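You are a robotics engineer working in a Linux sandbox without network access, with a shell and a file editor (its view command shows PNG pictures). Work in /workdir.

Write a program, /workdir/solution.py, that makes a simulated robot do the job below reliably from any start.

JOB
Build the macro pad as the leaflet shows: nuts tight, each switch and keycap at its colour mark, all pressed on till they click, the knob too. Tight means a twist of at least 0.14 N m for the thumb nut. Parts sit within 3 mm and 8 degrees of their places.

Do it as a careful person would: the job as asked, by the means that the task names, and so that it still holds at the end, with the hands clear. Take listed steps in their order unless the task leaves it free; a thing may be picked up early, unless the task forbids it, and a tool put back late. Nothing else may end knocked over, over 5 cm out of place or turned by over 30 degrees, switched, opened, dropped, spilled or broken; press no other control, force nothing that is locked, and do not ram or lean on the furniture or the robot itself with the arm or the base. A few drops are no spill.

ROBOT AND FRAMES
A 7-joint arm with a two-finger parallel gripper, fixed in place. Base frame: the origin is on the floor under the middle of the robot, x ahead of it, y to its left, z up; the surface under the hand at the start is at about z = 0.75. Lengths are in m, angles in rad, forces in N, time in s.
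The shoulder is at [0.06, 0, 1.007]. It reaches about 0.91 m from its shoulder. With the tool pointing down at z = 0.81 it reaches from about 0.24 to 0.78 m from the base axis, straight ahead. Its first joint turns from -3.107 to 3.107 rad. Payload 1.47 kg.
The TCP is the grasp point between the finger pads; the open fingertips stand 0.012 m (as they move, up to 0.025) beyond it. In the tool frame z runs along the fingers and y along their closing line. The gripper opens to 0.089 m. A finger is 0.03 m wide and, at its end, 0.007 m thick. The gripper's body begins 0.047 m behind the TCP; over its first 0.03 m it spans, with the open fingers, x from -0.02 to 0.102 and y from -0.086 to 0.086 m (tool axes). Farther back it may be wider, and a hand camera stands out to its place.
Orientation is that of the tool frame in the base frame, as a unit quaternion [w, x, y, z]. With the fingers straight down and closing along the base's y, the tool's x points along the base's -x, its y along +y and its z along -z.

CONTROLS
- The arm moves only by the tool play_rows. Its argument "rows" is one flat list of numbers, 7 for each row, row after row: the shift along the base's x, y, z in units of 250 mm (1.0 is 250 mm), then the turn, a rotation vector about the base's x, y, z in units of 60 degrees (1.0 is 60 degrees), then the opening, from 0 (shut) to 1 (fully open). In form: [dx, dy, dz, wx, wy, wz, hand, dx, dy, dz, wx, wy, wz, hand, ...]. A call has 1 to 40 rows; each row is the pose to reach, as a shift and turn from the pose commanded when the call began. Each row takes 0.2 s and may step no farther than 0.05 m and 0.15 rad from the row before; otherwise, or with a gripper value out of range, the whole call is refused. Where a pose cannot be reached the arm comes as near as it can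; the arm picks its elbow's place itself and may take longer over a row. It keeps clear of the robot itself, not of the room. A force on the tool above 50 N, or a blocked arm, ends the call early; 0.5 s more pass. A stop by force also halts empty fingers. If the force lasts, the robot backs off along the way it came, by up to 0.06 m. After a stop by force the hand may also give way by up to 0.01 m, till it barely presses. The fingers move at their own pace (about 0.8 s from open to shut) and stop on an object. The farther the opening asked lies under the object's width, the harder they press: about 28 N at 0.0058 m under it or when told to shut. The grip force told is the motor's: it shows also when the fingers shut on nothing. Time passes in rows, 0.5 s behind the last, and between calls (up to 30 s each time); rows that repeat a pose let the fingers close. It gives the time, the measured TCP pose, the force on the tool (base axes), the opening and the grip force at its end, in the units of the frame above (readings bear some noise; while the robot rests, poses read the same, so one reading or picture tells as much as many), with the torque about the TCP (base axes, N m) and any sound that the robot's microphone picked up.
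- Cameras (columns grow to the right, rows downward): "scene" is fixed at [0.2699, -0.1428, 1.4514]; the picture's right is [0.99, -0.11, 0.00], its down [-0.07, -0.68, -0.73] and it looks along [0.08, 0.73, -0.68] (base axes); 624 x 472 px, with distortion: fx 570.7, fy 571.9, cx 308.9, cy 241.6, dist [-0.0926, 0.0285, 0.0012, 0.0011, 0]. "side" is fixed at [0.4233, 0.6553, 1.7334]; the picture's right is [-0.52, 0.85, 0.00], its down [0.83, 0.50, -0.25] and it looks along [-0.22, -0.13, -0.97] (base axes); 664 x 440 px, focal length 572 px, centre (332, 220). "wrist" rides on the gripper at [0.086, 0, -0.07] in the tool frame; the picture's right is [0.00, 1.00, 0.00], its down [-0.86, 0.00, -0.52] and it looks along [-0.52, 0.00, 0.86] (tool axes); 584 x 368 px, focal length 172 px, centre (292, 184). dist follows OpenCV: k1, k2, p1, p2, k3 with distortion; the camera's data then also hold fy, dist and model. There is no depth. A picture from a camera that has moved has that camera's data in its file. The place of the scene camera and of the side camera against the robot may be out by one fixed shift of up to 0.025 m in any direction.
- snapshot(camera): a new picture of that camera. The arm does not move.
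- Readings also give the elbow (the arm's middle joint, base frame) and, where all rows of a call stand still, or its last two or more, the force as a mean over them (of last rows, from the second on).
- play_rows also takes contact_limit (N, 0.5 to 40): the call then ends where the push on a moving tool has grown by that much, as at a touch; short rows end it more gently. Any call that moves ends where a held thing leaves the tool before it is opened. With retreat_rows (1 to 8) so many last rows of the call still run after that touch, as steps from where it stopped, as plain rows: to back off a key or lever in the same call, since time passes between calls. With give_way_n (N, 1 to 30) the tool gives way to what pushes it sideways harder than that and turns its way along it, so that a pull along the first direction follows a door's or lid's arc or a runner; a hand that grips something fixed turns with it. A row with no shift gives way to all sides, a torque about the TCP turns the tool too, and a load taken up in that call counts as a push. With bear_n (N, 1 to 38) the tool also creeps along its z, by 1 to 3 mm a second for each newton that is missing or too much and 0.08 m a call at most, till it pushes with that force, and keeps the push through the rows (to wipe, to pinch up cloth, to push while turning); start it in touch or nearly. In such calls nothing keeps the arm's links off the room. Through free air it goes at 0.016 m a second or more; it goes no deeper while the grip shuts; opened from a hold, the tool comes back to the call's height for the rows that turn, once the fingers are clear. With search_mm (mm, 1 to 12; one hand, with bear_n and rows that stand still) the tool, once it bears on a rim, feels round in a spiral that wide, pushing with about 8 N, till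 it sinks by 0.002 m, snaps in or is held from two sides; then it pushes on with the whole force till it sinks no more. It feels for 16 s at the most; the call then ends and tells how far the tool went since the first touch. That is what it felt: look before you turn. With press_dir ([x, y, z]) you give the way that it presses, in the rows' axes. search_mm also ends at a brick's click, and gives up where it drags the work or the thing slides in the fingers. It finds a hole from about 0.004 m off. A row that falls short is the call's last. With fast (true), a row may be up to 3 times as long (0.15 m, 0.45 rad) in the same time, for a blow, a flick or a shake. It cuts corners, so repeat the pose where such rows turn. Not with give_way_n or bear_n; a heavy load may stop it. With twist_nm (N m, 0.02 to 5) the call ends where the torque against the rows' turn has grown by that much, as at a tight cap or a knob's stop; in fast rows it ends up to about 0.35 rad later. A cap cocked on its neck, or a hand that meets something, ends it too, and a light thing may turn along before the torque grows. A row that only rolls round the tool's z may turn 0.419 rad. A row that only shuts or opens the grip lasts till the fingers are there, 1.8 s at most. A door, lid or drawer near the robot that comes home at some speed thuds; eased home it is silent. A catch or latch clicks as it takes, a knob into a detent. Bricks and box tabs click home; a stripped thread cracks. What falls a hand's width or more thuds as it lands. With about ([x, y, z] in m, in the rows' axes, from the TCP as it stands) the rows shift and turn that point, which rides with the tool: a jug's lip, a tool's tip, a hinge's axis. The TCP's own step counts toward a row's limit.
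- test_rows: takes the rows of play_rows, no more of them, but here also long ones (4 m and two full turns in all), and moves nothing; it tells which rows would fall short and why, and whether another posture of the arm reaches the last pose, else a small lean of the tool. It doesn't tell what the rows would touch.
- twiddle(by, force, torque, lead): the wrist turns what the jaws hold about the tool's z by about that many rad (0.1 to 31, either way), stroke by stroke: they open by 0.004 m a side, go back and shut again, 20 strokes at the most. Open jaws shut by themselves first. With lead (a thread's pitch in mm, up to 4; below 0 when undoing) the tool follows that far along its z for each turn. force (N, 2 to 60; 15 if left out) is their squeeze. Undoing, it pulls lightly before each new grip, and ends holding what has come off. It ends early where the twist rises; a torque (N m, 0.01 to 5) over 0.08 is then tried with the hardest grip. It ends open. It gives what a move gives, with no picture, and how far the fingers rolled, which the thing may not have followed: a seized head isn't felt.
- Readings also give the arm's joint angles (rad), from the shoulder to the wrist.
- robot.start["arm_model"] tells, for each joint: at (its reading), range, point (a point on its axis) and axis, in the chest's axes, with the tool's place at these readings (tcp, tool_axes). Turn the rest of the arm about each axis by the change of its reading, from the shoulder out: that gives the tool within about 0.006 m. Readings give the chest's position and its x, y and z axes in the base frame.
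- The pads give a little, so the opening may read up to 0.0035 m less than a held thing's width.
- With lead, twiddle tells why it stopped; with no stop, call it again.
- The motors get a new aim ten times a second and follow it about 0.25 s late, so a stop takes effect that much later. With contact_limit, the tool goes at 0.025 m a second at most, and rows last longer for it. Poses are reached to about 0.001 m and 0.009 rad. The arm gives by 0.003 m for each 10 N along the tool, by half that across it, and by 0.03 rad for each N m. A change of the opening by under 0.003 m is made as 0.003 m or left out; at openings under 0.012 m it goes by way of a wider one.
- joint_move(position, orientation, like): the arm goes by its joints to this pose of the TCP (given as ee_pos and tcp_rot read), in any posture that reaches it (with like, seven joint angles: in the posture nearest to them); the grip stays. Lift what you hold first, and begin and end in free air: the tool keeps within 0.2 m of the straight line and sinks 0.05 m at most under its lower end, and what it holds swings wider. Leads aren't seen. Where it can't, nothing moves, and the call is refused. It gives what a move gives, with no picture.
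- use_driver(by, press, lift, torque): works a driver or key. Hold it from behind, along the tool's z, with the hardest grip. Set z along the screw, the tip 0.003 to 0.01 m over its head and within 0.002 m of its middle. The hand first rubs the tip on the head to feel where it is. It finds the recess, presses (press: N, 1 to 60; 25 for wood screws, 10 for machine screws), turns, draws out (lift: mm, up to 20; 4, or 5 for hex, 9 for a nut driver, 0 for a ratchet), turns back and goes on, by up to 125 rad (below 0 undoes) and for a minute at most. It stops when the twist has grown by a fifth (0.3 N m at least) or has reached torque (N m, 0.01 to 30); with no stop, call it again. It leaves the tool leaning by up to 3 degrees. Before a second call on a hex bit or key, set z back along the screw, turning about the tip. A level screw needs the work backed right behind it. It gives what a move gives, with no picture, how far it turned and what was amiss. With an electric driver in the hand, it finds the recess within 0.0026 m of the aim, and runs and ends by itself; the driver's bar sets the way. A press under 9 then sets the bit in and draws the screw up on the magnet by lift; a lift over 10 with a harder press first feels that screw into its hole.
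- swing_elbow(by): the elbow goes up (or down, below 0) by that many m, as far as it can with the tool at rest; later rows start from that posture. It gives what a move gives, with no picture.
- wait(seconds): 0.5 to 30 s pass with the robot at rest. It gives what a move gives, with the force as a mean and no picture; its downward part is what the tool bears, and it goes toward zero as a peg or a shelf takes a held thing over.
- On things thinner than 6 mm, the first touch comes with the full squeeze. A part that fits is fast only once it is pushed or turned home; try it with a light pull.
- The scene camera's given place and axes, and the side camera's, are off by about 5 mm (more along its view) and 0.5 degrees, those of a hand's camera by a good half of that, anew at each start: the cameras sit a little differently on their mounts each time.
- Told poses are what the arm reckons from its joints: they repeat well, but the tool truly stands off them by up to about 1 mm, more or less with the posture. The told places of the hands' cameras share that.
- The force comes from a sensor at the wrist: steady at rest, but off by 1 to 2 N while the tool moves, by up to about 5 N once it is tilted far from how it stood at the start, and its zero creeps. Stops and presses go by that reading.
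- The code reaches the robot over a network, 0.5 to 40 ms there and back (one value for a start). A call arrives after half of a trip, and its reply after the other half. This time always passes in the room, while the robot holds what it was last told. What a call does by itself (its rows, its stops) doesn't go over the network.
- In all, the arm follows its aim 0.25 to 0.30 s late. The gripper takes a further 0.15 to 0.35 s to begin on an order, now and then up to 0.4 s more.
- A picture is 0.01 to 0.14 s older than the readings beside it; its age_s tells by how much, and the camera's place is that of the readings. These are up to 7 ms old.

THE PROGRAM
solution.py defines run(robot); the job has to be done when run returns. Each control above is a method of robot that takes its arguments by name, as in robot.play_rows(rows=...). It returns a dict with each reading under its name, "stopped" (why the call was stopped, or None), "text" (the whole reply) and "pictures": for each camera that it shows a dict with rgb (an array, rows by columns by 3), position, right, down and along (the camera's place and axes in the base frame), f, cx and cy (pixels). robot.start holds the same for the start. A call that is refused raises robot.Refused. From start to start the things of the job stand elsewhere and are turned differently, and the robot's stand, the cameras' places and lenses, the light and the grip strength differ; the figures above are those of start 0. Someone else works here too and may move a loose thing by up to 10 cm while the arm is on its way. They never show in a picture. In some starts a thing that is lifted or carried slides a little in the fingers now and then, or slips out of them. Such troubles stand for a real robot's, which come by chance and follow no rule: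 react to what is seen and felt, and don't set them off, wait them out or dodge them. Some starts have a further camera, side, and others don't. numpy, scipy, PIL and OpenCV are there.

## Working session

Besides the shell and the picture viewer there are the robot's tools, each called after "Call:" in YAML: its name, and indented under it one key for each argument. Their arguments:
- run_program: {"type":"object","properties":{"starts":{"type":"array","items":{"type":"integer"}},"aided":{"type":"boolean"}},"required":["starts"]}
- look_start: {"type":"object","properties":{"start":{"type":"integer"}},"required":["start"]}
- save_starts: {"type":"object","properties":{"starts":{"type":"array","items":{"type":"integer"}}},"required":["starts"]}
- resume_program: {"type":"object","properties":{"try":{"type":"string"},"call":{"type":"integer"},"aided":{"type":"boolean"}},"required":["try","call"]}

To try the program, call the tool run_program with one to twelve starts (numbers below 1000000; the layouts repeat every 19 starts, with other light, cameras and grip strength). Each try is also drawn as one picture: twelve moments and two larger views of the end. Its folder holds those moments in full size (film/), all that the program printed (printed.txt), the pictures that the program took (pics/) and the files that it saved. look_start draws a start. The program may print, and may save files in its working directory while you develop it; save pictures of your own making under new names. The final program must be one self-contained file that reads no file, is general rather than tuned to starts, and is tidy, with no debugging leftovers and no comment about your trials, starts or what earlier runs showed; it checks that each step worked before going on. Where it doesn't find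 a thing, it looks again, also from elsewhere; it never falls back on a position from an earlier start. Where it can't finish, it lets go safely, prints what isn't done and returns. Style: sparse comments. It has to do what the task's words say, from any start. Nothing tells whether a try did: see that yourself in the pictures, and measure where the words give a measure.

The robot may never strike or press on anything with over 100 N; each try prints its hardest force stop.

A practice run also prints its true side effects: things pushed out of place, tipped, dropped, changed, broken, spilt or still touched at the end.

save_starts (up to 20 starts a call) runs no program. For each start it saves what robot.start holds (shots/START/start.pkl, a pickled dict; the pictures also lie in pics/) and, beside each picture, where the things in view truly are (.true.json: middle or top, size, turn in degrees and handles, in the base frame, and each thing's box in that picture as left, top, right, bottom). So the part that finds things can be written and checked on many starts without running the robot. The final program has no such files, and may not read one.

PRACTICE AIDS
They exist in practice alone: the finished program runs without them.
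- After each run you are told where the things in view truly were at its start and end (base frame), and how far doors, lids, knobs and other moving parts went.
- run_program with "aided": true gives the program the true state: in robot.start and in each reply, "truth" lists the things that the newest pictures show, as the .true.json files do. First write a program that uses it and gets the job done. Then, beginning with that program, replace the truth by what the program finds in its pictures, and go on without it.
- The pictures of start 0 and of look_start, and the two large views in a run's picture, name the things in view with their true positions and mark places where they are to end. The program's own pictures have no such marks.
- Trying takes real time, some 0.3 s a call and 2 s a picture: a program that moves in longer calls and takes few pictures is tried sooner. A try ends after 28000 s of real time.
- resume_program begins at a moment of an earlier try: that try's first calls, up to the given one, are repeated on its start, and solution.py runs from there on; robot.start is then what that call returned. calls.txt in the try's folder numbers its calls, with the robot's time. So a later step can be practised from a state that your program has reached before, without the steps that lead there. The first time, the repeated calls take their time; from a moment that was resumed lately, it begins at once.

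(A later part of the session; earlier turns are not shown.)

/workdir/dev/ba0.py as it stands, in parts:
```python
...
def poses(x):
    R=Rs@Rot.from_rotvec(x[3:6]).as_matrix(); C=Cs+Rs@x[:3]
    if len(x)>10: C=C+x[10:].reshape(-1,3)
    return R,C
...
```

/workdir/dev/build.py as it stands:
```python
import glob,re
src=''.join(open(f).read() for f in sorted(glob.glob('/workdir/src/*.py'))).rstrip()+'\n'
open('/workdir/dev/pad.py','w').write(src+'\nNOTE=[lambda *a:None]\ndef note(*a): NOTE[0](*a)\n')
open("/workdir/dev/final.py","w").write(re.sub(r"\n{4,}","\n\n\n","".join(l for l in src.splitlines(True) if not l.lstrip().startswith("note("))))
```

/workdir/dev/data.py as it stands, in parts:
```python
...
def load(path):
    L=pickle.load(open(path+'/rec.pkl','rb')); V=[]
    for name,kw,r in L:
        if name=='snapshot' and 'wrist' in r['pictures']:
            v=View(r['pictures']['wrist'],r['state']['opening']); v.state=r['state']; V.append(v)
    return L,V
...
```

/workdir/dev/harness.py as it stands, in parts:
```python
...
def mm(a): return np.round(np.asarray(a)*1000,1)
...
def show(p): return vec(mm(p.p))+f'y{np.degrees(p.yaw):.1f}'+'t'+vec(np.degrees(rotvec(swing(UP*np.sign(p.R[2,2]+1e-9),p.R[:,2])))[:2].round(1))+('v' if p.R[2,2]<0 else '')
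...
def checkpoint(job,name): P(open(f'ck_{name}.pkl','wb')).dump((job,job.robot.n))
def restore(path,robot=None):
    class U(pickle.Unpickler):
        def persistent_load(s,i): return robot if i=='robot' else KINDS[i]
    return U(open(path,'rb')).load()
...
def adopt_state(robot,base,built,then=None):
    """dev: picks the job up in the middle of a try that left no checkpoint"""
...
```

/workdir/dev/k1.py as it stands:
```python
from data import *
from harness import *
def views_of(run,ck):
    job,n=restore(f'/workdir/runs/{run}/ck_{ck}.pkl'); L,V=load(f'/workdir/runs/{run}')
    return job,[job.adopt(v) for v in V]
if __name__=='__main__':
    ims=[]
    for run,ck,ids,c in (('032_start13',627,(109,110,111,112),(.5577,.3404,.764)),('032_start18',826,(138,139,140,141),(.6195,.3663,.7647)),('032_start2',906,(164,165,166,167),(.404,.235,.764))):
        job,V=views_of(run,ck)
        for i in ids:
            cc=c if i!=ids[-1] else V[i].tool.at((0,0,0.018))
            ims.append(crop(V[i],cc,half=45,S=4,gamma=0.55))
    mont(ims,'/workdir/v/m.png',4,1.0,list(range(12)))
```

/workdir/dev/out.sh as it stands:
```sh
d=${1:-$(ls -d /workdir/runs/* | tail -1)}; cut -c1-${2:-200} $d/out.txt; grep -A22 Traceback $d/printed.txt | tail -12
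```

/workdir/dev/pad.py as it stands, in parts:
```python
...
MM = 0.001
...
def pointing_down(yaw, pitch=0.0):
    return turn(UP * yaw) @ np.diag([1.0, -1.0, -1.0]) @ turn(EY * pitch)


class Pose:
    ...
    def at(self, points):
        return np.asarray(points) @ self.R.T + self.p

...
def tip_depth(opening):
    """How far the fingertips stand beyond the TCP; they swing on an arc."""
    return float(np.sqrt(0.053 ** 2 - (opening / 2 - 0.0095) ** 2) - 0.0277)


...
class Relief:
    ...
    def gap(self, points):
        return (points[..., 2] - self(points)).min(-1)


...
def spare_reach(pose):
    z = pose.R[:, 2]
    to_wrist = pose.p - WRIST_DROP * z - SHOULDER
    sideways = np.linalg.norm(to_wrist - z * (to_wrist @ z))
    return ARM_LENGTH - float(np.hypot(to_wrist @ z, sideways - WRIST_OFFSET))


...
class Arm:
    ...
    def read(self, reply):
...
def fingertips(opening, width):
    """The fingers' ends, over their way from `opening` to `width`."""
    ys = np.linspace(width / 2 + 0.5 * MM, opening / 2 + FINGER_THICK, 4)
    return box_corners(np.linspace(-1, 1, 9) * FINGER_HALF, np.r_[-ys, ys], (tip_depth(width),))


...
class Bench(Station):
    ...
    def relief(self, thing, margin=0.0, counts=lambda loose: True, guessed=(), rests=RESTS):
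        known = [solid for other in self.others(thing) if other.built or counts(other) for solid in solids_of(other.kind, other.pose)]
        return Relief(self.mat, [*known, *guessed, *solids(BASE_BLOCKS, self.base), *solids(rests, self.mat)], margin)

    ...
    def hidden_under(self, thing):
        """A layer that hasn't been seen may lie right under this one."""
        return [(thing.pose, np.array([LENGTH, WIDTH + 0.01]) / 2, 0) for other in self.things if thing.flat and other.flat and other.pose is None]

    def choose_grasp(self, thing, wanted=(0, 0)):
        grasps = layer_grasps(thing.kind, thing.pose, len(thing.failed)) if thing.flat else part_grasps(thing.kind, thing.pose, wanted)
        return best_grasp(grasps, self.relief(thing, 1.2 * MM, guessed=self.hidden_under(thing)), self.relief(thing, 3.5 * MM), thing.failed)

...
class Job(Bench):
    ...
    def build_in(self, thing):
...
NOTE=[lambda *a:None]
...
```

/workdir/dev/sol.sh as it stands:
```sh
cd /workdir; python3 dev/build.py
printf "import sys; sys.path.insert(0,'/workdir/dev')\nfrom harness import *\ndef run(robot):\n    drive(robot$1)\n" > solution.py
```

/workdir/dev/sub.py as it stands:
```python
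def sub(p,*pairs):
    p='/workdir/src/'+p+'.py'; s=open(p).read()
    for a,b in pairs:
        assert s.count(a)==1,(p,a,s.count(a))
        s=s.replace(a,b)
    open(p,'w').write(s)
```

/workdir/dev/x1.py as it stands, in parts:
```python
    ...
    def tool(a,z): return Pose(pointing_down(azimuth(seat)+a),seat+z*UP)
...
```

```bash
cd /workdir; python3 - <<'E'
s=open('dev/harness.py').read()
if 'def carry_on' not in s:
    s+='''
def carry_on(ids,poses={}):
    def then(job):
        for i,p in poses.items(): job.things[i].pose=job.things[i].pose or p
        old=Job.attempt
        def attempt(job,thing):
            checkpoint(job,job.robot.n); print('--',thing.kind.name,'call',job.robot.n); return old(job,thing)
        Job.attempt=attempt
        try:
            for i in ids: job.build_in(job.things[i])
        except Stuck as e: print('STUCK',e)
        finally: Job.attempt=old
    return then
'''
open('dev/harness.py','w').write(s)
E
cat > solution.py <<'E'
import sys; sys.path.insert(0,'/workdir/dev')
from harness import *
def run(robot):
    if robot.start['time']<500: adopt_state(robot,(0.5304,0.5165,-45),[0,1],carry_on([2]))
    else: adopt_state(robot,(0.3187,0.4445,-45),range(13),carry_on([13]))
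E
```

```text
(no output)
```

Call:
resume_program:
  try: "072_start400"
  call: 94

```text
start 400: the program ran to its end; ended at 311 s after 103 calls; force stops 0; side effects: none; picture: runs/075_start400/film.png
truly, at the start (base frame, m): circuit board middle [0.253, 0.667, 0.773], turned 143.0 degrees; spacer frame middle [0.225, 0.579, 0.766], turned -45.0 degrees; switch plate middle [0.21, 0.674, 0.764], turned 134.0 degrees; thumb nut middle [0.649, 0.398, 0.761], turned -45.0 degrees; thumb nut middle [0.66, 0.31, 0.761], turned -51.0 degrees; red key switch middle [0.525, 0.418, 0.764], turned -123.0 degrees; orange key switch middle [0.374, 0.561, 0.764], turned 92.0 degrees; yellow key switch middle [0.583, 0.336, 0.764], turned -45.0 degrees; green key switch middle [0.425, 0.477, 0.764], turned 47.0 degrees; blue key switch middle [0.548, 0.325, 0.764], turned 151.0 degrees; purple key switch middle [0.477, 0.442, 0.764], turned -45.0 degrees; red keycap middle [0.385, 0.455, 0.761], turned -152.0 degrees; orange keycap middle [0.474, 0.287, 0.761], turned 3.0 degrees; yellow keycap middle [0.438, 0.407, 0.761], turned 30.0 degrees; green keycap middle [0.534, 0.287, 0.761], turned -45.0 degrees; blue keycap middle [0.334, 0.434, 0.761], turned -17.0 degrees
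truly, at the end (base frame, m): circuit board middle [0.53, 0.516, 0.779], turned -45.0 degrees; spacer frame middle [0.531, 0.516, 0.774], turned -45.0 degrees; switch plate middle [0.529, 0.517, 0.777], turned -45.0 degrees; thumb nut middle [0.649, 0.398, 0.761], turned -45.0 degrees; thumb nut middle [0.66, 0.31, 0.761], turned -51.0 degrees; red key switch middle [0.525, 0.418, 0.764], turned -123.0 degrees; orange key switch middle [0.374, 0.561, 0.764], turned 92.0 degrees; yellow key switch middle [0.583, 0.336, 0.764], turned -45.0 degrees; green key switch middle [0.426, 0.477, 0.764], turned 47.0 degrees; blue key switch middle [0.548, 0.325, 0.764], turned 151.0 degrees; purple key switch middle [0.477, 0.442, 0.764], turned -45.0 degrees; red keycap middle [0.385, 0.455, 0.761], turned -152.0 degrees; orange keycap middle [0.474, 0.287, 0.761], turned 3.0 degrees; yellow keycap middle [0.438, 0.407, 0.761], turned 30.0 degrees; green keycap middle [0.534, 0.287, 0.761], turned -45.0 degrees; blue keycap middle [0.334, 0.434, 0.761], turned -17.0 degrees
```

Call:
resume_program:
  try: "072_start402"
  call: 640

```text
start 402: the program ran to its end; ended at 1170 s after 101 calls; force stops 0; side effects: macro cap yellow is still touched; picture: runs/076_start402/film.png
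truly, at the start (base frame, m): circuit board middle [0.027, 0.651, 0.775], turned -66.0 degrees; spacer frame middle [0.013, 0.508, 0.766], turned -45.0 degrees; switch plate middle [0.074, 0.569, 0.765], turned -45.0 degrees; thumb nut middle [0.455, 0.282, 0.761], turned -144.0 degrees; thumb nut middle [0.501, 0.272, 0.761], turned -132.0 degrees; red key switch middle [0.294, 0.354, 0.764], turned -12.0 degrees; orange key switch middle [0.21, 0.448, 0.764], turned 80.0 degrees; yellow key switch middle [0.392, 0.304, 0.764], turned 142.0 degrees; green key switch middle [0.23, 0.407, 0.764], turned -45.0 degrees; blue key switch middle [0.318, 0.325, 0.764], turned 80.0 degrees; purple key switch middle [0.229, 0.351, 0.764], turned -29.0 degrees; red keycap middle [0.18, 0.357, 0.761], turned -45.0 degrees; orange keycap middle [0.286, 0.251, 0.761], turned -45.0 degrees; yellow keycap middle [0.161, 0.292, 0.76], turned -136.0 degrees; green keycap middle [0.299, 0.168, 0.761], turned -44.0 degrees; blue keycap middle [0.097, 0.348, 0.759], turned -94.0 degrees
truly, at the end (base frame, m): circuit board middle [0.319, 0.444, 0.779], turned -45.0 degrees; spacer frame middle [0.318, 0.444, 0.774], turned -45.0 degrees; switch plate middle [0.319, 0.445, 0.776], turned -45.0 degrees; thumb nut middle [0.396, 0.379, 0.783], turned -64.0 degrees; thumb nut middle [0.252, 0.521, 0.783], turned -34.0 degrees; red key switch middle [0.268, 0.495, 0.78], turned 135.0 degrees; orange key switch middle [0.284, 0.48, 0.78], turned 136.0 degrees; yellow key switch middle [0.3, 0.464, 0.78], turned 136.0 degrees; green key switch middle [0.316, 0.448, 0.78], turned 45.0 degrees; blue key switch middle [0.332, 0.432, 0.78], turned -135.0 degrees; purple key switch middle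 [0.348, 0.417, 0.78], turned 45.0 degrees; red keycap middle [0.268, 0.495, 0.79], turned -45.0 degrees; orange keycap middle [0.284, 0.48, 0.79], turned -44.0 degrees; yellow keycap middle [0.3, 0.464, 0.79], turned 45.0 degrees; green keycap middle [0.299, 0.168, 0.761], turned -44.0 degrees; blue keycap middle [0.095, 0.347, 0.759], turned -96.0 degrees
```

```bash
cd /workdir; bash dev/out.sh runs/075_start400 170 | head -80;  bash dev/out.sh runs/076_start402 170 | head -80
```

```text
3/2 mat [444 476 756]y-45.0t[0 0]
30/14 mat [427.7 499 755.5]y-44.9t[0 0] 0.78 [1.8 -1.6 2.8]y0.0t[0 0.2]
30/14 circuit board 0.83 [530.7 516.5 773.6]y-44.8t[0.7 -0.6]
30/14 spacer 0.87 [530.8 516.5 771.5]y-44.8t[0.5 -0.5]
30/14 switch plate 0.55 [209.6 674.6 761.8]y133.9t[9.7 -10.2]
30/14 base 1 [530.4 516.5 755.5]y-45.0t[0 0]
30/14 missing []
-- switch plate call 30
34/16 confirm switch plate 0.71 [209.7 674.9 761.5]y133.9t[9.3 -10]
34/16 grasp True 1.44 0.35 54.0m 60.0m [-7.3 0 26.8]y180.0t[-0 16]v
38/17 hover 0.64 [-0.1 0.8 0.2]y-0.1t[0 0]
39/17 touched [0 0.3 -2]mm 1.4m
  #41 play_rows [0.2092, 0.6652, 0.7881] F [-1.7, -0.1, 1.0] o 0.0454 stopped in row 1: the held thing left the tool; the commanded pose is now the measured one
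41/17 gripped 45.4m [-1.7 -0.1 1] -1.2m
42/17 missed -1.2m
-- switch plate call 43
48/19 confirm switch plate 0.72 [213.1 677.6 761.4]y133.3t[9 -9.7]
48/19 grasp True 2.64 0.35 54.0m 64.0m [-37.3 0 27]y180.0t[-0 16]v
52/20 hover 0.65 [-0.9 1.1 0.2]y0.0t[-0 -0]
53/20 touched [0.3 0.3 -2.7]mm 2.2m
  #55 play_rows [0.2334, 0.6449, 0.7894] F [-0.4, 0.4, 0.3] o 0.0436 stopped in row 1: the held thing left the tool; the commanded pose is now the measured one
55/20 gripped 43.6m [-0.4 0.4 0.3] -1.2m
56/20 missed -1.2m
-- switch plate call 57
62/22 confirm switch plate 0.71 [214.6 680 761.7]y135.8t[9.9 -9.9]
62/22 grasp False 12.44 0.35 52.4m 62.4m [-20.3 -4.4 17.6]y-4.0t[13.6 -16.4]v
65/23 hover 0.65 [1.1 0 0]y-0.1t[0 0]
66/23 touched [0.2 0.2 -1.9]mm 2.2m
68/23 gripped 52.9m [-1.3 -2.8 2.4] -1.4m
71/24 in hand 0.74 [-2 0.5 2.1]y-0.1t[1.4 0]
71/24 set down [265.8 624.8 786]y135.7t[11.2 11.4]v
-- switch plate call 77
81/26 confirm switch plate 0.71 [253.1 638.9 763.6]y136.3t[-0.4 0.1]
81/26 grasp True 0.0m 1.00 54.0m 64.0m [0 -0 18.8]y-180.0t[-0 -0]v
84/27 hover 0.72 [-0.3 -0.2 -0]y-0.1t[0 -0]
86/27 gripped 54.0m [-0.1 -0.1 0.2] 0.7m
91/28 pad 0.90 0.92 [0.5 0.4 0]y0.2t[0 0]
93/29 in hand 0.71 [0.1 0.6 0.3]y0.0t[1.3 -0.1]
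95/29 try [0 0 0]mm [-0.4 -0.1 -8.3]y0.0t[-0.1 0.2] [-0.1 0.4 -0.3] False
96/30 in hand 0.72 [0.1 -0.1 -0.4]y-0.1t[0.1 -0]
103/32 confirm switch plate 0.68 [529.6 516.7 774.9]y-44.9t[0.5 -0.1]
103/32 BUILT switch plate
CK 103
3/2 mat [212 428 756]y-47.5t[0 0]
30/14 mat [215.8 426.6 754.8]y-45.0t[0 0] 0.78 [-0.9 0.2 -5.4]y-0.6t[-0.2 0.4]
30/14 circuit board 0.58 [340.2 432.4 763.3]y135.8t[8.9 -7.2]
30/14 spacer 0.41 [362.2 554.2 753.9]y120.2t[-15.7 17.3]
30/14 switch plate 0.42 [335.1 482.9 773.3]y-55.1t[-21.5 32.2]
30/14 base 1 [318.7 444.5 754.8]y-45.0t[0 0]
30/14 missing ['thumb nut', 'thumb nut', 'red switch', 'yellow switch', 'green switc
-- yellow keycap call 30
34/16 confirm yellow keycap 0.78 [239.6 451.8 760.5]y-43.4t[-1.9 -4.9]v
34/16 grasp False 10.18 0.69 17.8m 27.8m [1.7 -8 -23]y-91.5t[-19.2 -4.8]
37/17 hover 0.39 [-0.4 -0.3 -0]y-0.4t[0 -0]
38/17 touched [-0.1 0 -0.3]mm 0.5m
40/17 gripped 18.0m [0.6 0.2 1.4] -0.4m
43/18 in hand 0.83 [-0.3 0 -0.2]y0.0t[0 0]
43/18 set down [223.4 419.6 780.1]y68.7t[58.7 -22.9]v
-- yellow keycap call 49
49/18 twisted [2.1 0.9 -0.9 2.8 -0.1 -1.4 0.7]
52/18 untwisted [1.2 -0.1 0 2.2 0 1 0]
56/20 confirm yellow keycap 0.74 [231.7 440.9 762.6]y158.1t[66.4 -27.2]v
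56/20 grasp False 8.38 0.74 17.8m 27.8m [-0.3 19.3 2.1]y90.0t[71.8 1.4]
59/21 hover 0.77 [0.3 -0.2 -0.7]y-0.0t[-0 0.1]
60/21 touched [0.5 0.1 -0.1]mm 0.5m
62/21 gripped 18.0m [1.2 0.1 0.9] -0.4m
65/22 in hand 0.56 [0.4 -0 0.5]y-0.0t[-0 -0]
65/22 set down [226.9 427.7 780.3]y68.7t[58.7 -22.9]v
-- yellow keycap call 71
71/22 twisted [1.1 0.6 0.1 2.8 0 -1.4 -0]
74/22 untwisted [1.2 -0.1 0 2.2 0 1 0]
78/24 confirm yellow keycap 0.82 [228.8 431.5 758.7]y69.9t[0 0]
78/24 grasp True 0.15 0.58 17.5m 27.5m [0 -5 20.6]y90.0t[0 0]v
81/25 hover 0.84 [0.3 -0.2 0]y-0.2t[0 0]
82/25 touched [0 0.4 0]mm 1.0m
84/25 gripped 18.5m [0.6 -0.2 0.3] 0.2m
89/26 pad 0.80 0.61 [0.7 -0.6 0]y0.3t[0 0]
89/26 in hand 0.83 [-0.3 0.2 -0.3]y0.0t[-0 0]
93/26 search -0.4m [1.4 -0.3 -6.5]mm True stopped in row 10: it sank and bears again, or is held from two sides;
101/26 press 16 [-2.1 -5.2 15.5] False 0.1m
101/26 BUILT yellow keycap
CK 101
```

```bash
cd /workdir; bash dev/sol.sh ""; cat dev/sum.sh
```

```text
# compact summary of a batch: bash dev/sum.sh 033
for d in /workdir/runs/$1_*; do echo "== $(basename $d) $(tail -2 $d/out.txt | tr '\n' ' ' | cut -c1-110) $(grep -c Traceback $d/printed.txt)tb"
 python3 - $d <<'P'
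import sys,re,collections
L=open(sys.argv[1]+'/out.txt').read().splitlines(); A=collections.OrderedDict(); ev=[]
for l in L:
    if l.startswith('--'):
        n=l[3:].split(' call ')[0]; A.setdefault(n,[]).append(l.split(' call ')[1].split()[0])
    m=re.match(r'(\d+)/\d+ (SLIPPED|search [a-z]|find pad|missed|no grasp|twin|held fast|snagged|fly stopped|twisted|missing \[\')',l)
    if m: ev.append(m.group(1)+':'+m.group(2).replace(' ','_'))
print('   ',' '.join(f"{n.replace(' ','_')}@{','.join(c)}" for n,c in A.items() if len(c)>1+(n=='thumb nut')),'|',' '.join(ev[:30]),'| tries',sum(' try ' in l for l in L))
P
done
```

Call:
run_program:
  starts: [400,406,407,408,409,410]

```text
start 400: the program ran to its end; ended at 1340 s after 845 calls; force stops 0; side effects: none; picture: runs/077_start400/film.png
truly, at the start (base frame, m): circuit board middle [0.253, 0.667, 0.773], turned 143.0 degrees; spacer frame middle [0.225, 0.579, 0.766], turned -45.0 degrees; switch plate middle [0.21, 0.674, 0.764], turned 134.0 degrees; thumb nut middle [0.649, 0.398, 0.761], turned -45.0 degrees; thumb nut middle [0.66, 0.31, 0.761], turned -51.0 degrees; red key switch middle [0.525, 0.418, 0.764], turned -123.0 degrees; orange key switch middle [0.374, 0.561, 0.764], turned 92.0 degrees; yellow key switch middle [0.583, 0.336, 0.764], turned -45.0 degrees; green key switch middle [0.425, 0.477, 0.764], turned 47.0 degrees; blue key switch middle [0.548, 0.325, 0.764], turned 151.0 degrees; purple key switch middle [0.477, 0.442, 0.764], turned -45.0 degrees; red keycap middle [0.385, 0.455, 0.761], turned -152.0 degrees; orange keycap middle [0.474, 0.287, 0.761], turned 3.0 degrees; yellow keycap middle [0.438, 0.407, 0.761], turned 30.0 degrees; green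 keycap middle [0.534, 0.287, 0.761], turned -45.0 degrees; blue keycap middle [0.334, 0.434, 0.761], turned -17.0 degrees
truly, at the end (base frame, m): circuit board middle [0.53, 0.516, 0.779], turned -45.0 degrees; spacer frame middle [0.53, 0.515, 0.774], turned -45.0 degrees; switch plate middle [0.53, 0.516, 0.776], turned -45.0 degrees; thumb nut middle [0.607, 0.45, 0.783], turned 24.0 degrees; thumb nut middle [0.464, 0.593, 0.783], turned 36.0 degrees; red key switch middle [0.479, 0.567, 0.78], turned 45.0 degrees; orange key switch middle [0.495, 0.551, 0.78], turned 45.0 degrees; yellow key switch middle [0.511, 0.535, 0.78], turned -45.0 degrees; green key switch middle [0.527, 0.519, 0.78], turned -135.0 degrees; blue key switch middle [0.543, 0.504, 0.78], turned -45.0 degrees; purple key switch middle [0.559, 0.488, 0.78], turned 45.0 degrees; red keycap middle [0.479, 0.567, 0.79], turned -135.0 degrees; orange keycap middle [0.495, 0.551, 0.79], turned 45.0 degrees; yellow keycap middle [0.511, 0.535, 0.79], turned 45.0 degrees; green keycap middle [0.527, 0.519, 0.79], turned 135.0 degrees; blue keycap middle [0.543, 0.504, 0.79], turned 135.0 degrees

start 406: the program ran to its end; ended at 1138 s after 740 calls; force stops 0; side effects: none; picture: runs/077_start406/film.png
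truly, at the start (base frame, m): circuit board middle [0.237, 0.61, 0.775], turned 165.0 degrees; spacer frame middle [0.154, 0.508, 0.766], turned -45.0 degrees; switch plate middle [0.215, 0.569, 0.765], turned -45.0 degrees; thumb nut middle [0.578, 0.327, 0.761], turned -45.0 degrees; thumb nut middle [0.621, 0.285, 0.761], turned -45.0 degrees; red key switch middle [0.438, 0.305, 0.764], turned -151.0 degrees; orange key switch middle [0.34, 0.462, 0.764], turned 5.0 degrees; yellow key switch middle [0.561, 0.296, 0.764], turned -97.0 degrees; green key switch middle [0.387, 0.395, 0.764], turned 97.0 degrees; blue key switch middle [0.495, 0.294, 0.764], turned 75.0 degrees; purple key switch middle [0.426, 0.403, 0.764], turned 152.0 degrees; red keycap middle [0.346, 0.37, 0.761], turned -139.0 degrees; orange keycap middle [0.416, 0.23, 0.761], turned -49.0 degrees; yellow keycap middle [0.366, 0.316, 0.761], turned -46.0 degrees; green keycap middle [0.426, 0.192, 0.761], turned 105.0 degrees; blue keycap middle [0.286, 0.393, 0.761], turned -45.0 degrees
truly, at the end (base frame, m): circuit board middle [0.459, 0.445, 0.779], turned -45.0 degrees; spacer frame middle [0.459, 0.444, 0.774], turned -45.0 degrees; switch plate middle [0.458, 0.445, 0.776], turned -45.0 degrees; thumb nut middle [0.536, 0.38, 0.783], turned 21.0 degrees; thumb nut middle [0.393, 0.522, 0.783], turned 32.0 degrees; red key switch middle [0.407, 0.496, 0.78], turned -44.0 degrees; orange key switch middle [0.423, 0.48, 0.78], turned 45.0 degrees; yellow key switch middle [0.439, 0.464, 0.78], turned -45.0 degrees; green key switch middle [0.455, 0.448, 0.78], turned 136.0 degrees; blue key switch middle [0.471, 0.432, 0.78], turned -135.0 degrees; purple key switch middle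 [0.487, 0.417, 0.78], turned -135.0 degrees; red keycap middle [0.407, 0.496, 0.79], turned -135.0 degrees; orange keycap middle [0.423, 0.48, 0.79], turned 135.0 degrees; yellow keycap middle [0.439, 0.464, 0.79], turned -46.0 degrees; green keycap middle [0.455, 0.448, 0.79], turned 135.0 degrees; blue keycap middle [0.471, 0.432, 0.79], turned -46.0 degrees

start 407: the program ran to its end; ended at 1135 s after 718 calls; force stops 0; side effects: none; picture: runs/077_start407/film.png
truly, at the start (base frame, m): circuit board middle [0.739, 0.474, 0.769], turned -124.0 degrees; spacer frame middle [0.538, 0.405, 0.766], turned 95.0 degrees; switch plate middle [0.605, 0.4, 0.765], turned -90.0 degrees; thumb nut middle [0.641, -0.055, 0.761], turned -94.0 degrees; thumb nut middle [0.624, -0.119, 0.761], turned 159.0 degrees; red key switch middle [0.571, 0.096, 0.764], turned -10.0 degrees; orange key switch middle [0.6, 0.225, 0.764], turned -90.0 degrees; yellow key switch middle [0.6, -0.025, 0.764], turned -90.0 degrees; green key switch middle [0.571, 0.205, 0.764], turned 176.0 degrees; blue key switch middle [0.578, 0.009, 0.764], turned -4.0 degrees; purple key switch middle [0.6, 0.125, 0.764], turned -90.0 degrees; red keycap middle [0.514, 0.193, 0.761], turned 15.0 degrees; orange keycap middle [0.478, 0.028, 0.761], turned -47.0 degrees; yellow keycap middle [0.468, 0.148, 0.759], turned -105.0 degrees; green keycap middle [0.505, -0.051, 0.761], turned 37.0 degrees; blue keycap middle [0.535, 0.24, 0.761], turned 152.0 degrees
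truly, at the end (base frame, m): circuit board middle [0.691, 0.139, 0.779], turned -90.0 degrees; spacer frame middle [0.692, 0.139, 0.774], turned -90.0 degrees; switch plate middle [0.691, 0.139, 0.776], turned -90.0 degrees; thumb nut middle [0.699, 0.039, 0.783], turned -80.0 degrees; thumb nut middle [0.699, 0.241, 0.783], turned -148.0 degrees; red key switch middle [0.691, 0.211, 0.78], turned 0.0 degrees; orange key switch middle [0.691, 0.188, 0.78], turned 90.0 degrees; yellow key switch middle [0.691, 0.166, 0.78], turned -90.0 degrees; green key switch middle [0.691, 0.143, 0.78], turned 180.0 degrees; blue key switch middle [0.691, 0.121, 0.78], turned 90.0 degrees; purple key switch middle [0.691, 0.098, 0.78], turned 90.0 degrees; red keycap middle [0.691, 0.211, 0.79], turned 0.0 degrees; orange keycap middle [0.691, 0.188, 0.79], turned 90.0 degrees; yellow keycap middle [0.691, 0.166, 0.79], turned -90.0 degrees; green keycap middle [0.691, 0.143, 0.79], turned -180.0 degrees; blue keycap middle [0.691, 0.121, 0.79], turned 180.0 degrees

start 408: the program ran to its end; ended at 1337 s after 875 calls; force stops 0; side effects: none; picture: runs/077_start408/film.png
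truly, at the start (base frame, m): circuit board middle [0.167, 0.815, 0.774], turned -92.0 degrees; spacer frame middle [0.049, 0.63, 0.763], turned -44.0 degrees; switch plate middle [0.145, 0.711, 0.765], turned -45.0 degrees; thumb nut middle [0.502, 0.414, 0.761], turned 24.0 degrees; thumb nut middle [0.593, 0.397, 0.759], turned 116.0 degrees; red key switch middle [0.371, 0.477, 0.764], turned -45.0 degrees; orange key switch middle [0.265, 0.583, 0.764], turned -45.0 degrees; yellow key switch middle [0.434, 0.378, 0.764], turned -137.0 degrees; green key switch middle [0.308, 0.581, 0.764], turned -2.0 degrees; blue key switch middle [0.407, 0.442, 0.764], turned -45.0 degrees; purple key switch middle [0.323, 0.474, 0.764], turned -143.0 degrees; red keycap middle [0.251, 0.499, 0.761], turned -45.0 degrees; orange keycap middle [0.374, 0.351, 0.761], turned -34.0 degrees; yellow keycap middle [0.251, 0.409, 0.759], turned 48.0 degrees; green keycap middle [0.392, 0.315, 0.761], turned 5.0 degrees; blue keycap middle [0.152, 0.509, 0.759], turned 120.0 degrees
truly, at the end (base frame, m): circuit board middle [0.388, 0.586, 0.779], turned -46.0 degrees; spacer frame middle [0.388, 0.586, 0.774], turned -46.0 degrees; switch plate middle [0.388, 0.587, 0.776], turned -46.0 degrees; thumb nut middle [0.464, 0.52, 0.783], turned 109.0 degrees; thumb nut middle [0.323, 0.664, 0.783], turned -106.0 degrees; red key switch middle [0.337, 0.638, 0.78], turned -136.0 degrees; orange key switch middle [0.353, 0.622, 0.78], turned -46.0 degrees; yellow key switch middle [0.369, 0.606, 0.78], turned 44.0 degrees; green key switch middle [0.384, 0.59, 0.78], turned 134.0 degrees; blue key switch middle [0.4, 0.574, 0.78], turned -45.0 degrees; purple key switch middle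 [0.416, 0.558, 0.78], turned -136.0 degrees; red keycap middle [0.337, 0.638, 0.79], turned -46.0 degrees; orange keycap middle [0.353, 0.622, 0.79], turned 134.0 degrees; yellow keycap middle [0.369, 0.606, 0.79], turned 44.0 degrees; green keycap middle [0.384, 0.59, 0.79], turned 44.0 degrees; blue keycap middle [0.4, 0.574, 0.79], turned 134.0 degrees

start 409: the program ran to its end; ended at 1176 s after 744 calls; force stops 0; side effects: none; picture: runs/077_start409/film.png
truly, at the start (base frame, m): circuit board middle [0.268, 0.708, 0.771], turned 37.0 degrees; spacer frame middle [0.276, 0.446, 0.764], turned 118.0 degrees; switch plate middle [0.251, 0.605, 0.765], turned -45.0 degrees; thumb nut middle [0.583, 0.329, 0.761], turned 114.0 degrees; thumb nut middle [0.672, 0.29, 0.761], turned 52.0 degrees; red key switch middle [0.465, 0.338, 0.764], turned 58.0 degrees; orange key switch middle [0.389, 0.492, 0.764], turned 172.0 degrees; yellow key switch middle [0.535, 0.278, 0.764], turned -165.0 degrees; green key switch middle [0.406, 0.442, 0.764], turned -45.0 degrees; blue key switch middle [0.513, 0.336, 0.764], turned -45.0 degrees; purple key switch middle [0.44, 0.363, 0.764], turned -65.0 degrees; red keycap middle [0.357, 0.393, 0.761], turned -45.0 degrees; orange keycap middle [0.424, 0.236, 0.759], turned -13.0 degrees; yellow keycap middle [0.392, 0.357, 0.761], turned -45.0 degrees; green keycap middle [0.492, 0.231, 0.761], turned -77.0 degrees; blue keycap middle [0.285, 0.432, 0.761], turned 14.0 degrees
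truly, at the end (base frame, m): circuit board middle [0.494, 0.481, 0.779], turned -45.0 degrees; spacer frame middle [0.496, 0.481, 0.774], turned -45.0 degrees; switch plate middle [0.495, 0.48, 0.776], turned -45.0 degrees; thumb nut middle [0.572, 0.415, 0.783], turned 128.0 degrees; thumb nut middle [0.429, 0.558, 0.783], turned 143.0 degrees; red key switch middle [0.445, 0.532, 0.78], turned 45.0 degrees; orange key switch middle [0.46, 0.516, 0.78], turned -45.0 degrees; yellow key switch middle [0.476, 0.5, 0.78], turned -135.0 degrees; green key switch middle [0.492, 0.484, 0.78], turned -45.0 degrees; blue key switch middle [0.508, 0.468, 0.78], turned -45.0 degrees; purple key switch middle [0.524, 0.452, 0.78], turned 135.0 degrees; red keycap middle [0.445, 0.532, 0.79], turned 135.0 degrees; orange keycap middle [0.46, 0.516, 0.79], turned -45.0 degrees; yellow keycap middle [0.476, 0.5, 0.79], turned -45.0 degrees; green keycap middle [0.492, 0.484, 0.79], turned -45.0 degrees; blue keycap middle [0.508, 0.468, 0.79], turned 45.0 degrees

start 410: the program ran to its end; ended at 1139 s after 727 calls; force stops 0; side effects: none; picture: runs/077_start410/film.png
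truly, at the start (base frame, m): circuit board middle [0.163, 0.61, 0.775], turned -47.0 degrees; spacer frame middle [0.119, 0.543, 0.766], turned -45.0 degrees; switch plate middle [0.18, 0.605, 0.765], turned -45.0 degrees; thumb nut middle [0.543, 0.362, 0.761], turned -45.0 degrees; thumb nut middle [0.579, 0.288, 0.761], turned 75.0 degrees; red key switch middle [0.379, 0.355, 0.764], turned -107.0 degrees; orange key switch middle [0.3, 0.477, 0.764], turned -45.0 degrees; yellow key switch middle [0.477, 0.301, 0.764], turned -45.0 degrees; green key switch middle [0.336, 0.457, 0.764], turned 101.0 degrees; blue key switch middle [0.431, 0.318, 0.764], turned 109.0 degrees; purple key switch middle [0.409, 0.424, 0.764], turned -153.0 degrees; red keycap middle [0.286, 0.393, 0.761], turned -45.0 degrees; orange keycap middle [0.385, 0.258, 0.761], turned 172.0 degrees; yellow keycap middle [0.254, 0.337, 0.759], turned -177.0 degrees; green keycap middle [0.402, 0.214, 0.761], turned -13.0 degrees; blue keycap middle [0.208, 0.395, 0.761], turned 62.0 degrees
truly, at the end (base frame, m): circuit board middle [0.424, 0.48, 0.779], turned -46.0 degrees; spacer frame middle [0.424, 0.48, 0.774], turned -46.0 degrees; switch plate middle [0.424, 0.48, 0.776], turned -46.0 degrees; thumb nut middle [0.499, 0.413, 0.783], turned 26.0 degrees; thumb nut middle [0.359, 0.558, 0.783], turned 165.0 degrees; red key switch middle [0.373, 0.532, 0.78], turned 44.0 degrees; orange key switch middle [0.389, 0.516, 0.78], turned -46.0 degrees; yellow key switch middle [0.405, 0.5, 0.78], turned -46.0 degrees; green key switch middle [0.421, 0.483, 0.78], turned 134.0 degrees; blue key switch middle [0.436, 0.467, 0.78], turned -136.0 degrees; purple key switch middle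 [0.452, 0.451, 0.78], turned -46.0 degrees; red keycap middle [0.373, 0.532, 0.79], turned -46.0 degrees; orange keycap middle [0.389, 0.516, 0.79], turned -46.0 degrees; yellow keycap middle [0.405, 0.5, 0.79], turned -136.0 degrees; green keycap middle [0.421, 0.483, 0.79], turned 134.0 degrees; blue keycap middle [0.436, 0.467, 0.79], turned -136.0 degrees
```

```bash
cd /workdir; bash dev/sum.sh 077
```

```text
== 077_start400 ALL DONE end 845 899s  0tb
    circuit_board@36,47,59,78,89 switch_plate@150,184,196,208,228 orange_switch@453,472 knob@789,813 | 27:missing_[' 46:missed 58:missed 88:missed 171:search_s 183:missed 195:missed 207:missed | tries 4
== 077_start406 ALL DONE end 740 811s  0tb
    circuit_board@36,49 thumb_nut@138,219,230 red_switch@310,321 red_keycap@503,517 purple_keycap@671,685 | 49:SLIPPED 230:SLIPPED 320:missed 326:search_r 517:SLIPPED 521:search_r 592:twisted 617:twisted 685:SLIPPED | tries 3
== 077_start407 ALL DONE end 718 839s  0tb
    yellow_keycap@549,569 | 571:twisted | tries 3
== 077_start408 ALL DONE end 875 978s  0tb
    thumb_nut@122,231,308 red_switch@416,438 yellow_keycap@672,695 blue_keycap@752,772 purple_keycap@797,818 | 532:search_g 675:twisted | tries 3
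== 077_start409 ALL DONE end 744 818s  0tb
    thumb_nut@123,202,209 orange_keycap@499,519 knob@688,712 | 27:missing_[' 214:search_t 531:twisted 631:search_b | tries 3
== 077_start410 ALL DONE end 727 837s  0tb
    yellow_keycap@554,577 | 27:missing_[' 125:search_s 559:twisted | tries 6
```

```bash
cd /workdir; bash dev/out.sh runs/077_start400 150 | awk '/-- circuit board/{f=1} /-- thumb nut/{f=0} f' | cut -c1-130 | head -100
```

```text
-- circuit board call 36 80s
40/18 confirm circuit board 0.79 [253.1 668.3 762.4]y143.1t[2.2 2.7]
40/18 grasp True 1.84 0.35 54.0m 64.0m [-7.5 -0 26.1]y-0.0t[-0 -16]v
43/19 hover 0.79 [-0 0.2 0]y-0.0t[-0 0]
  #45 play_rows [0.2607, 0.6632, 0.791] F [-0.1, -0.4, 1.4] o 0.0446 stopped in row 1: the held thing left the tool; the commanded
45/19 gripped 44.6m [-0.1 -0.4 1.4] 0.6m
46/19 missed 0.6m
-- circuit board call 47 90s
52/21 confirm circuit board 0.81 [249.9 664.4 762.1]y142.9t[2.1 2.8]
52/21 grasp True 2.64 0.35 54.0m 64.0m [-37.5 0 26.1]y180.0t[0 16]v
55/22 hover 0.73 [-0.2 -0.1 0]y0.1t[0 0]
  #57 play_rows [0.2816, 0.641, 0.7886] F [-0.2, 0.1, 1.1] o 0.0446 stopped in row 1: the held thing left the tool; the commanded 
57/22 gripped 44.6m [-0.2 0.1 1.1] 0.2m
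58/22 missed 0.2m
-- circuit board call 59 99s
64/24 confirm circuit board 0.79 [248 662.1 762.1]y142.4t[2.7 2.1]
64/24 grasp False 8.52 0.81 6.5m 16.5m [73.2 1.9 34.1]y-89.1t[-14.1 3.2]v
67/25 hover 0.79 [-0.1 -0.1 0]y-0.1t[-0 0]
69/25 gripped 6.1m [-0.3 -0.1 -0.1] 0.4m
72/26 in hand 0.81 [0 -0.2 -0.7]y-0.5t[-1.6 -0.3]
72/26 set down [215.3 701.2 804.4]y48.5t[10.9 -9.6]v
-- circuit board call 78 111s
82/28 confirm circuit board 0.76 [271 656.1 764.1]y138.6t[0.5 0.9]
82/28 grasp True 1.84 0.35 54.0m 64.0m [-7.5 0 26.1]y0.0t[0 -16]v
85/29 hover 0.70 [-0.9 -0 0]y-0.1t[-0 -0]
  #87 play_rows [0.278, 0.651, 0.7932] F [0.0, 0.1, 1.0] o 0.0454 stopped in row 1: the held thing left the tool; the commanded po
87/29 gripped 45.4m [0 0.1 1] -0.4m
88/29 missed -0.4m
-- circuit board call 89 118s
94/31 confirm circuit board 0.78 [267.2 653.1 764.2]y139.5t[0.5 0.3]
94/31 grasp True 2.64 0.35 54.0m 64.0m [-37.5 0 26]y180.0t[0 16]v
97/32 hover 0.74 [-0.3 0.1 0]y-0.0t[-0 0]
99/32 gripped 53.6m [0 0.2 0.2] 0.1m
104/33 pad 0.52 0.79 [-0.1 -0.1 0]y-0.0t[0 0]
106/34 in hand 0.78 [-0.9 0.9 3.3]y-0.5t[-0.7 0.9]
110/34 try [0 0 0]mm [-0.1 0.3 -11.1]y-0.1t[0.2 0.1] [0.1 -0.2 -0.5] False
111/35 in hand 0.79 [0.3 0.3 -0.5]y0.9t[3 0.3]
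118/37 confirm circuit board 0.57 [531.2 516.5 769]y-44.7t[0.4 -0.3]
118/37 BUILT circuit board
-- spacer call 118 138s
122/39 confirm spacer 0.91 [225.2 579 763.7]y-45.0t[-0.5 0.6]
122/39 grasp True 0.0m 0.48 54.0m 64.0m [0 0 22.6]y180.0t[-0 -0]v
125/40 hover 0.91 [-0.3 -0.2 -0]y0.0t[-0 -0]
127/40 gripped 54.0m [-0.1 -0.3 0.3] 0.4m
131/41 pad 0.77 0.81 [0.7 -0.4 0]y0.0t[0 0]
133/42 in hand 0.89 [0.7 0.5 0.2]y-0.2t[-0.8 -0]
137/42 try [0 0 0]mm [0.4 0.2 0.9]y0.1t[-0.1 0] [-0.3 0 0.6] True
142/42 try [-0.8 -0.1 -0.1]mm [-0.8 0.3 -8.5]y-0.4t[0.3 -0.1] [-0.5 -0.1 -0.4] False
143/43 in hand 0.85 [-0.2 0.1 0]y0.0t[0.1 -0.1]
150/45 confirm spacer 0.89 [531 516.2 771.4]y-44.8t[-0.5 0.5]
150/45 BUILT spacer
-- switch plate call 150 161s
171/55 search switch plate [210 674.6 762]y134.3t[9.8 -10.1]
175/57 confirm switch plate 0.71 [209.6 675 761.5]y134.3t[9.1 -9.4]
175/57 grasp True 1.44 0.35 54.0m 64.0m [-7.3 0 26.9]y180.0t[0 16]v
179/58 hover 0.61 [-0.4 0.8 0.2]y0.1t[-0 -0]
180/58 touched [0.2 0.3 -2.6]mm 2.2m
  #182 play_rows [0.2096, 0.6648, 0.7884] F [-0.3, -0.2, 1.3] o 0.0421 stopped in row 1: the held thing left the tool; the command
182/58 gripped 42.1m [-0.3 -0.2 1.3] -1.2m
183/58 missed -1.2m
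-- switch plate call 184 194s
189/60 confirm switch plate 0.74 [214.1 678.6 761.9]y133.5t[9.4 -10.4]
189/60 grasp True 2.86 0.35 54.0m 60.0m [-27.4 -0 27.8]y-0.0t[0 -24]v
192/61 hover 0.60 [0.9 0.5 0.1]y-0.2t[0 0.1]
194/61 gripped 45.7m [-1.6 -5.3 5.7] -1.7m
195/61 missed -1.7m
-- switch plate call 196 205s
201/63 confirm switch plate 0.69 [214.8 679.4 761.4]y134.9t[9.5 -9.9]
201/63 grasp False 12.62 0.35 30.2m 40.2m [-5 -0.8 30.3]y-90.0t[-24 -0]v
204/64 hover 0.62 [0.5 0.2 0.1]y-0.0t[0 0]
206/64 gripped 21.2m [-2.9 0.8 3.7] -1.2m
207/64 missed -1.2m
-- switch plate call 208 217s
213/66 confirm switch plate 0.72 [214.3 680.2 762.1]y135.0t[9.6 -10]
213/66 grasp False 13.64 0.35 52.4m 62.4m [39.6 -4.4 17.9]y-4.0t[13.5 -16.4]v
216/67 hover 0.60 [1.4 0.2 0.1]y-0.1t[0 0]
217/67 touched [0.2 0.3 -1.8]mm 2.2m
219/67 gripped 52.9m [-2.1 -1.9 2.4] -1.5m
222/68 in hand 0.73 [-2.7 0.6 2]y0.2t[0.9 0]
222/68 set down [213.4 659.1 790.2]y134.9t[11.4 11.4]v
-- switch plate call 228 233s
232/70 confirm switch plate 0.71 [243.6 630 763.3]y135.8t[-0.6 0.1]
232/70 grasp True 0.0m 1.00 54.0m 64.0m [0 -0 18.8]y180.0t[0 0]v
235/71 hover 0.73 [0.1 0.2 -0]y-0.1t[0 -0]
237/71 gripped 54.0m [-0.2 0 0.8] -0.3m
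243/72 pad 0.91 0.92 [0.6 -0.2 0]y0.2t[0 0]
246/73 in hand 0.74 [0.2 0.3 -0.3]y0.1t[1 -0.4]
250/73 try [0 0 0]mm [-0.2 -0.3 -8.4]y-0.1t[-0.3 0.1] [-0.4 0.2 -0.1] False
251/74 in hand 0.71 [0.3 0.3 -0.2]y0.0t[0.4 0.1]
258/76 confirm switch plate 0.64 [530.9 516.6 774.7]y-45.0t[0.6 -0.3]
258/76 BUILT switch plate
```

```bash
cd /workdir; cat > dev/t1.py <<'E'
import sys; sys.path.insert(0,'/workdir/dev')
from k1 import *
L,V=load('/workdir/runs/077_start400')
for n in list(range(41,47))+[56,57,86,87,98,99]:
    name,kw,r=L[n]
    if name!='snapshot': print(n,name,kw,r['ee_pos'],r['contact_force'],r['opening'],r['gripper_force'],r['time'],r['stopped'])
job,n=restore('/workdir/runs/077_start400/ck_47.pkl'); t=job.things[0]; t.failed=[]
print([x.pose is None for x in job.things[:3]])
g=job.choose_grasp(t); print(show(g.tool),show(t.pose),spare_reach(g.tool))
tips=fingertips(g.opening,g.width)
print(job.relief(t,-1.5*MM,guessed=job.hidden_under(t)).gap(g.tool.at(tips)), tip_depth(g.width)-tip_depth(g.opening))
E
python3 dev/t1.py; grep -n "hidden_under" dev/pad.py
```

```text
41 play_rows {} [0.2677, 0.6575, 0.8326] [-0.3, -0.3, -0.3] 0.0641 0.2 77.0 None
42 play_rows {'contact_limit': 5} [0.268, 0.6576, 0.8125] [0.1, -0.3, -0.2] 0.0641 0.0 78.6 None
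44 play_rows {'contact_limit': 4} [0.2602, 0.6629, 0.7891] [0.0, -0.2, 0.2] 0.0641 0.2 80.7 None
45 play_rows {} [0.2607, 0.6632, 0.791] [-0.1, -0.4, 1.4] 0.0446 0.1 82.6 stopped in row 1: the held thing left the tool; the commanded pose is now the measured one
46 play_rows {} [0.2607, 0.6631, 0.7909] [-0.1, -0.3, 0.1] 0.0637 0.0 83.8 None
56 play_rows {'contact_limit': 4} [0.2816, 0.6403, 0.7867] [-0.2, -0.2, 0.1] 0.0637 0.1 98.6 None
57 play_rows {} [0.2816, 0.641, 0.7886] [-0.2, 0.1, 1.1] 0.0446 0.2 100.3 stopped in row 1: the held thing left the tool; the commanded pose is now the measured one
86 play_rows {'contact_limit': 4} [0.2775, 0.6507, 0.7913] [0.1, -0.1, 0.3] 0.0641 0.0 142.0 None
87 play_rows {} [0.278, 0.651, 0.7932] [0.0, 0.1, 1.0] 0.0454 0.2 143.8 stopped in row 1: the held thing left the tool; the commanded pose is now the measured one
98 play_rows {'contact_limit': 4} [0.2962, 0.6287, 0.7905] [-0.3, -0.1, 0.1] 0.0644 0.1 159.6 None
99 play_rows {} [0.2963, 0.6288, 0.7906] [0.0, 0.2, 0.2] 0.0536 27.1 161.3 None
[False, False, True]
[248.3 671.6 789.2]y-37.0t[-7.4 -10]v [253.1 668.2 762.7]y143.0t[2.2 2.7] 0.005108656715532067
0.00030681111437080855 0.002040515041532659
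1431:    def hidden_under(self, thing):
1437:        return best_grasp(grasps, self.relief(thing, 1.2 * MM, guessed=self.hidden_under(thing)), self.relief(thing, 3.5 * MM), thing.failed)
1461:        gap = self.relief(thing, -1.5 * MM, guessed=self.hidden_under(thing)).gap(tool.at(tips))
```

```bash
cd /workdir; sed -n 1452,1466p dev/pad.py | cut -c1-150; cat > dev/t1.py <<'E'
import sys; sys.path.insert(0,'/workdir/dev')
from k1 import *
L,V=load('/workdir/runs/077_start400')
job,n=restore('/workdir/runs/077_start400/ck_47.pkl'); t=job.things[0]; t.failed=[]
pad.NOTE[0]=lambda *a:print(*map(fmt,a))
for dx in (-37.5,-7.5,7.5):
  for yaw in (0,np.pi):
    tool=t.pose@Pose(pointing_down(yaw,np.radians(16)),np.array([dx,0,26.1])*MM)
    tips=fingertips(0.064,0.054); r=job.relief(t,-1.5*MM,guessed=job.hidden_under(t))
    print(dx,yaw,mm(r.gap(tool.at(tips))))
print(open('/workdir/runs/077_start400/solution.py').read())
E
python3 dev/t1.py; ls -la --time-style=full-iso dev/pad.py dev/__pycache__/pad* runs/077_start400/ck_36.pkl
```

```text
            return False
        view, grasp.unloaded, shape = self.look(), arm.force, kind.looks(thing.pose)
        pose = refine(shape, [view], thing.pose, np.array([2 * MM, 2 * MM, 0, 0, 0, 0.02 * (kind not in (NUT, KNOB))]))
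        note("hover", score(shape, [view], pose, kind.colour), thing.pose.inverse() @ pose)
        if score(shape, [view], pose, kind.colour) < 0.15:
            return False
        tool, thing.pose = pose @ thing.pose.inverse() @ grasp.tool, pose
        tips = fingertips(grasp.opening, grasp.opening)
        dip = tip_depth(grasp.width) - tip_depth(grasp.opening)
        gap = self.relief(thing, -1.5 * MM, guessed=self.hidden_under(thing)).gap(tool.at(tips))
        if gap < dip + 1.6 * MM:
            # a thin hold: take the height from a touch on the support
            if not arm.move(tool.shifted(UP * 3 * MM), tool.shifted(-UP * (gap + 2.5 * MM)), step=0.003, rest=1, contact_limit=3):
                note("touched", arm.pose.p - tool.p, gap)
                if abs(arm.pose.p[2] + gap - tool.p[2]) < 3 * MM:
-37.5 0 0.4
-37.5 3.141592653589793 0.4
-7.5 0 0.4
-7.5 3.141592653589793 0.4
7.5 0 0.3
7.5 3.141592653589793 0.4
import sys; sys.path.insert(0,'/workdir/dev')
from harness import *
def run(robot):
    drive(robot)

-rw-r--r-- 1 agent agent 222900 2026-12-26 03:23:33.781513250 +0000 dev/__pycache__/pad.cpython-313.pyc
-rw-r--r-- 1 agent agent 101161 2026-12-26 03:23:18.104667973 +0000 dev/pad.py
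-rw-r--r-- 1 agent agent  10007 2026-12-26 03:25:04.975441792 +0000 runs/077_start400/ck_36.pkl
```

```bash
cd /workdir; python3 - <<'E'
import sys; sys.path.insert(0,'dev')
from sub import sub
sub('f_grasp',("3.5 * MM + aslant * width / 2, 0, False, cost + 2)","3.5 * MM + aslant * width / 2, 0, False, cost)"))
sub('h_bench',("np.array([LENGTH, WIDTH + 0.01]) / 2","np.array([LENGTH, WIDTH + 0.03]) / 2"))
E
bash dev/sol.sh ",until=3"
```

```text
(no output)
```

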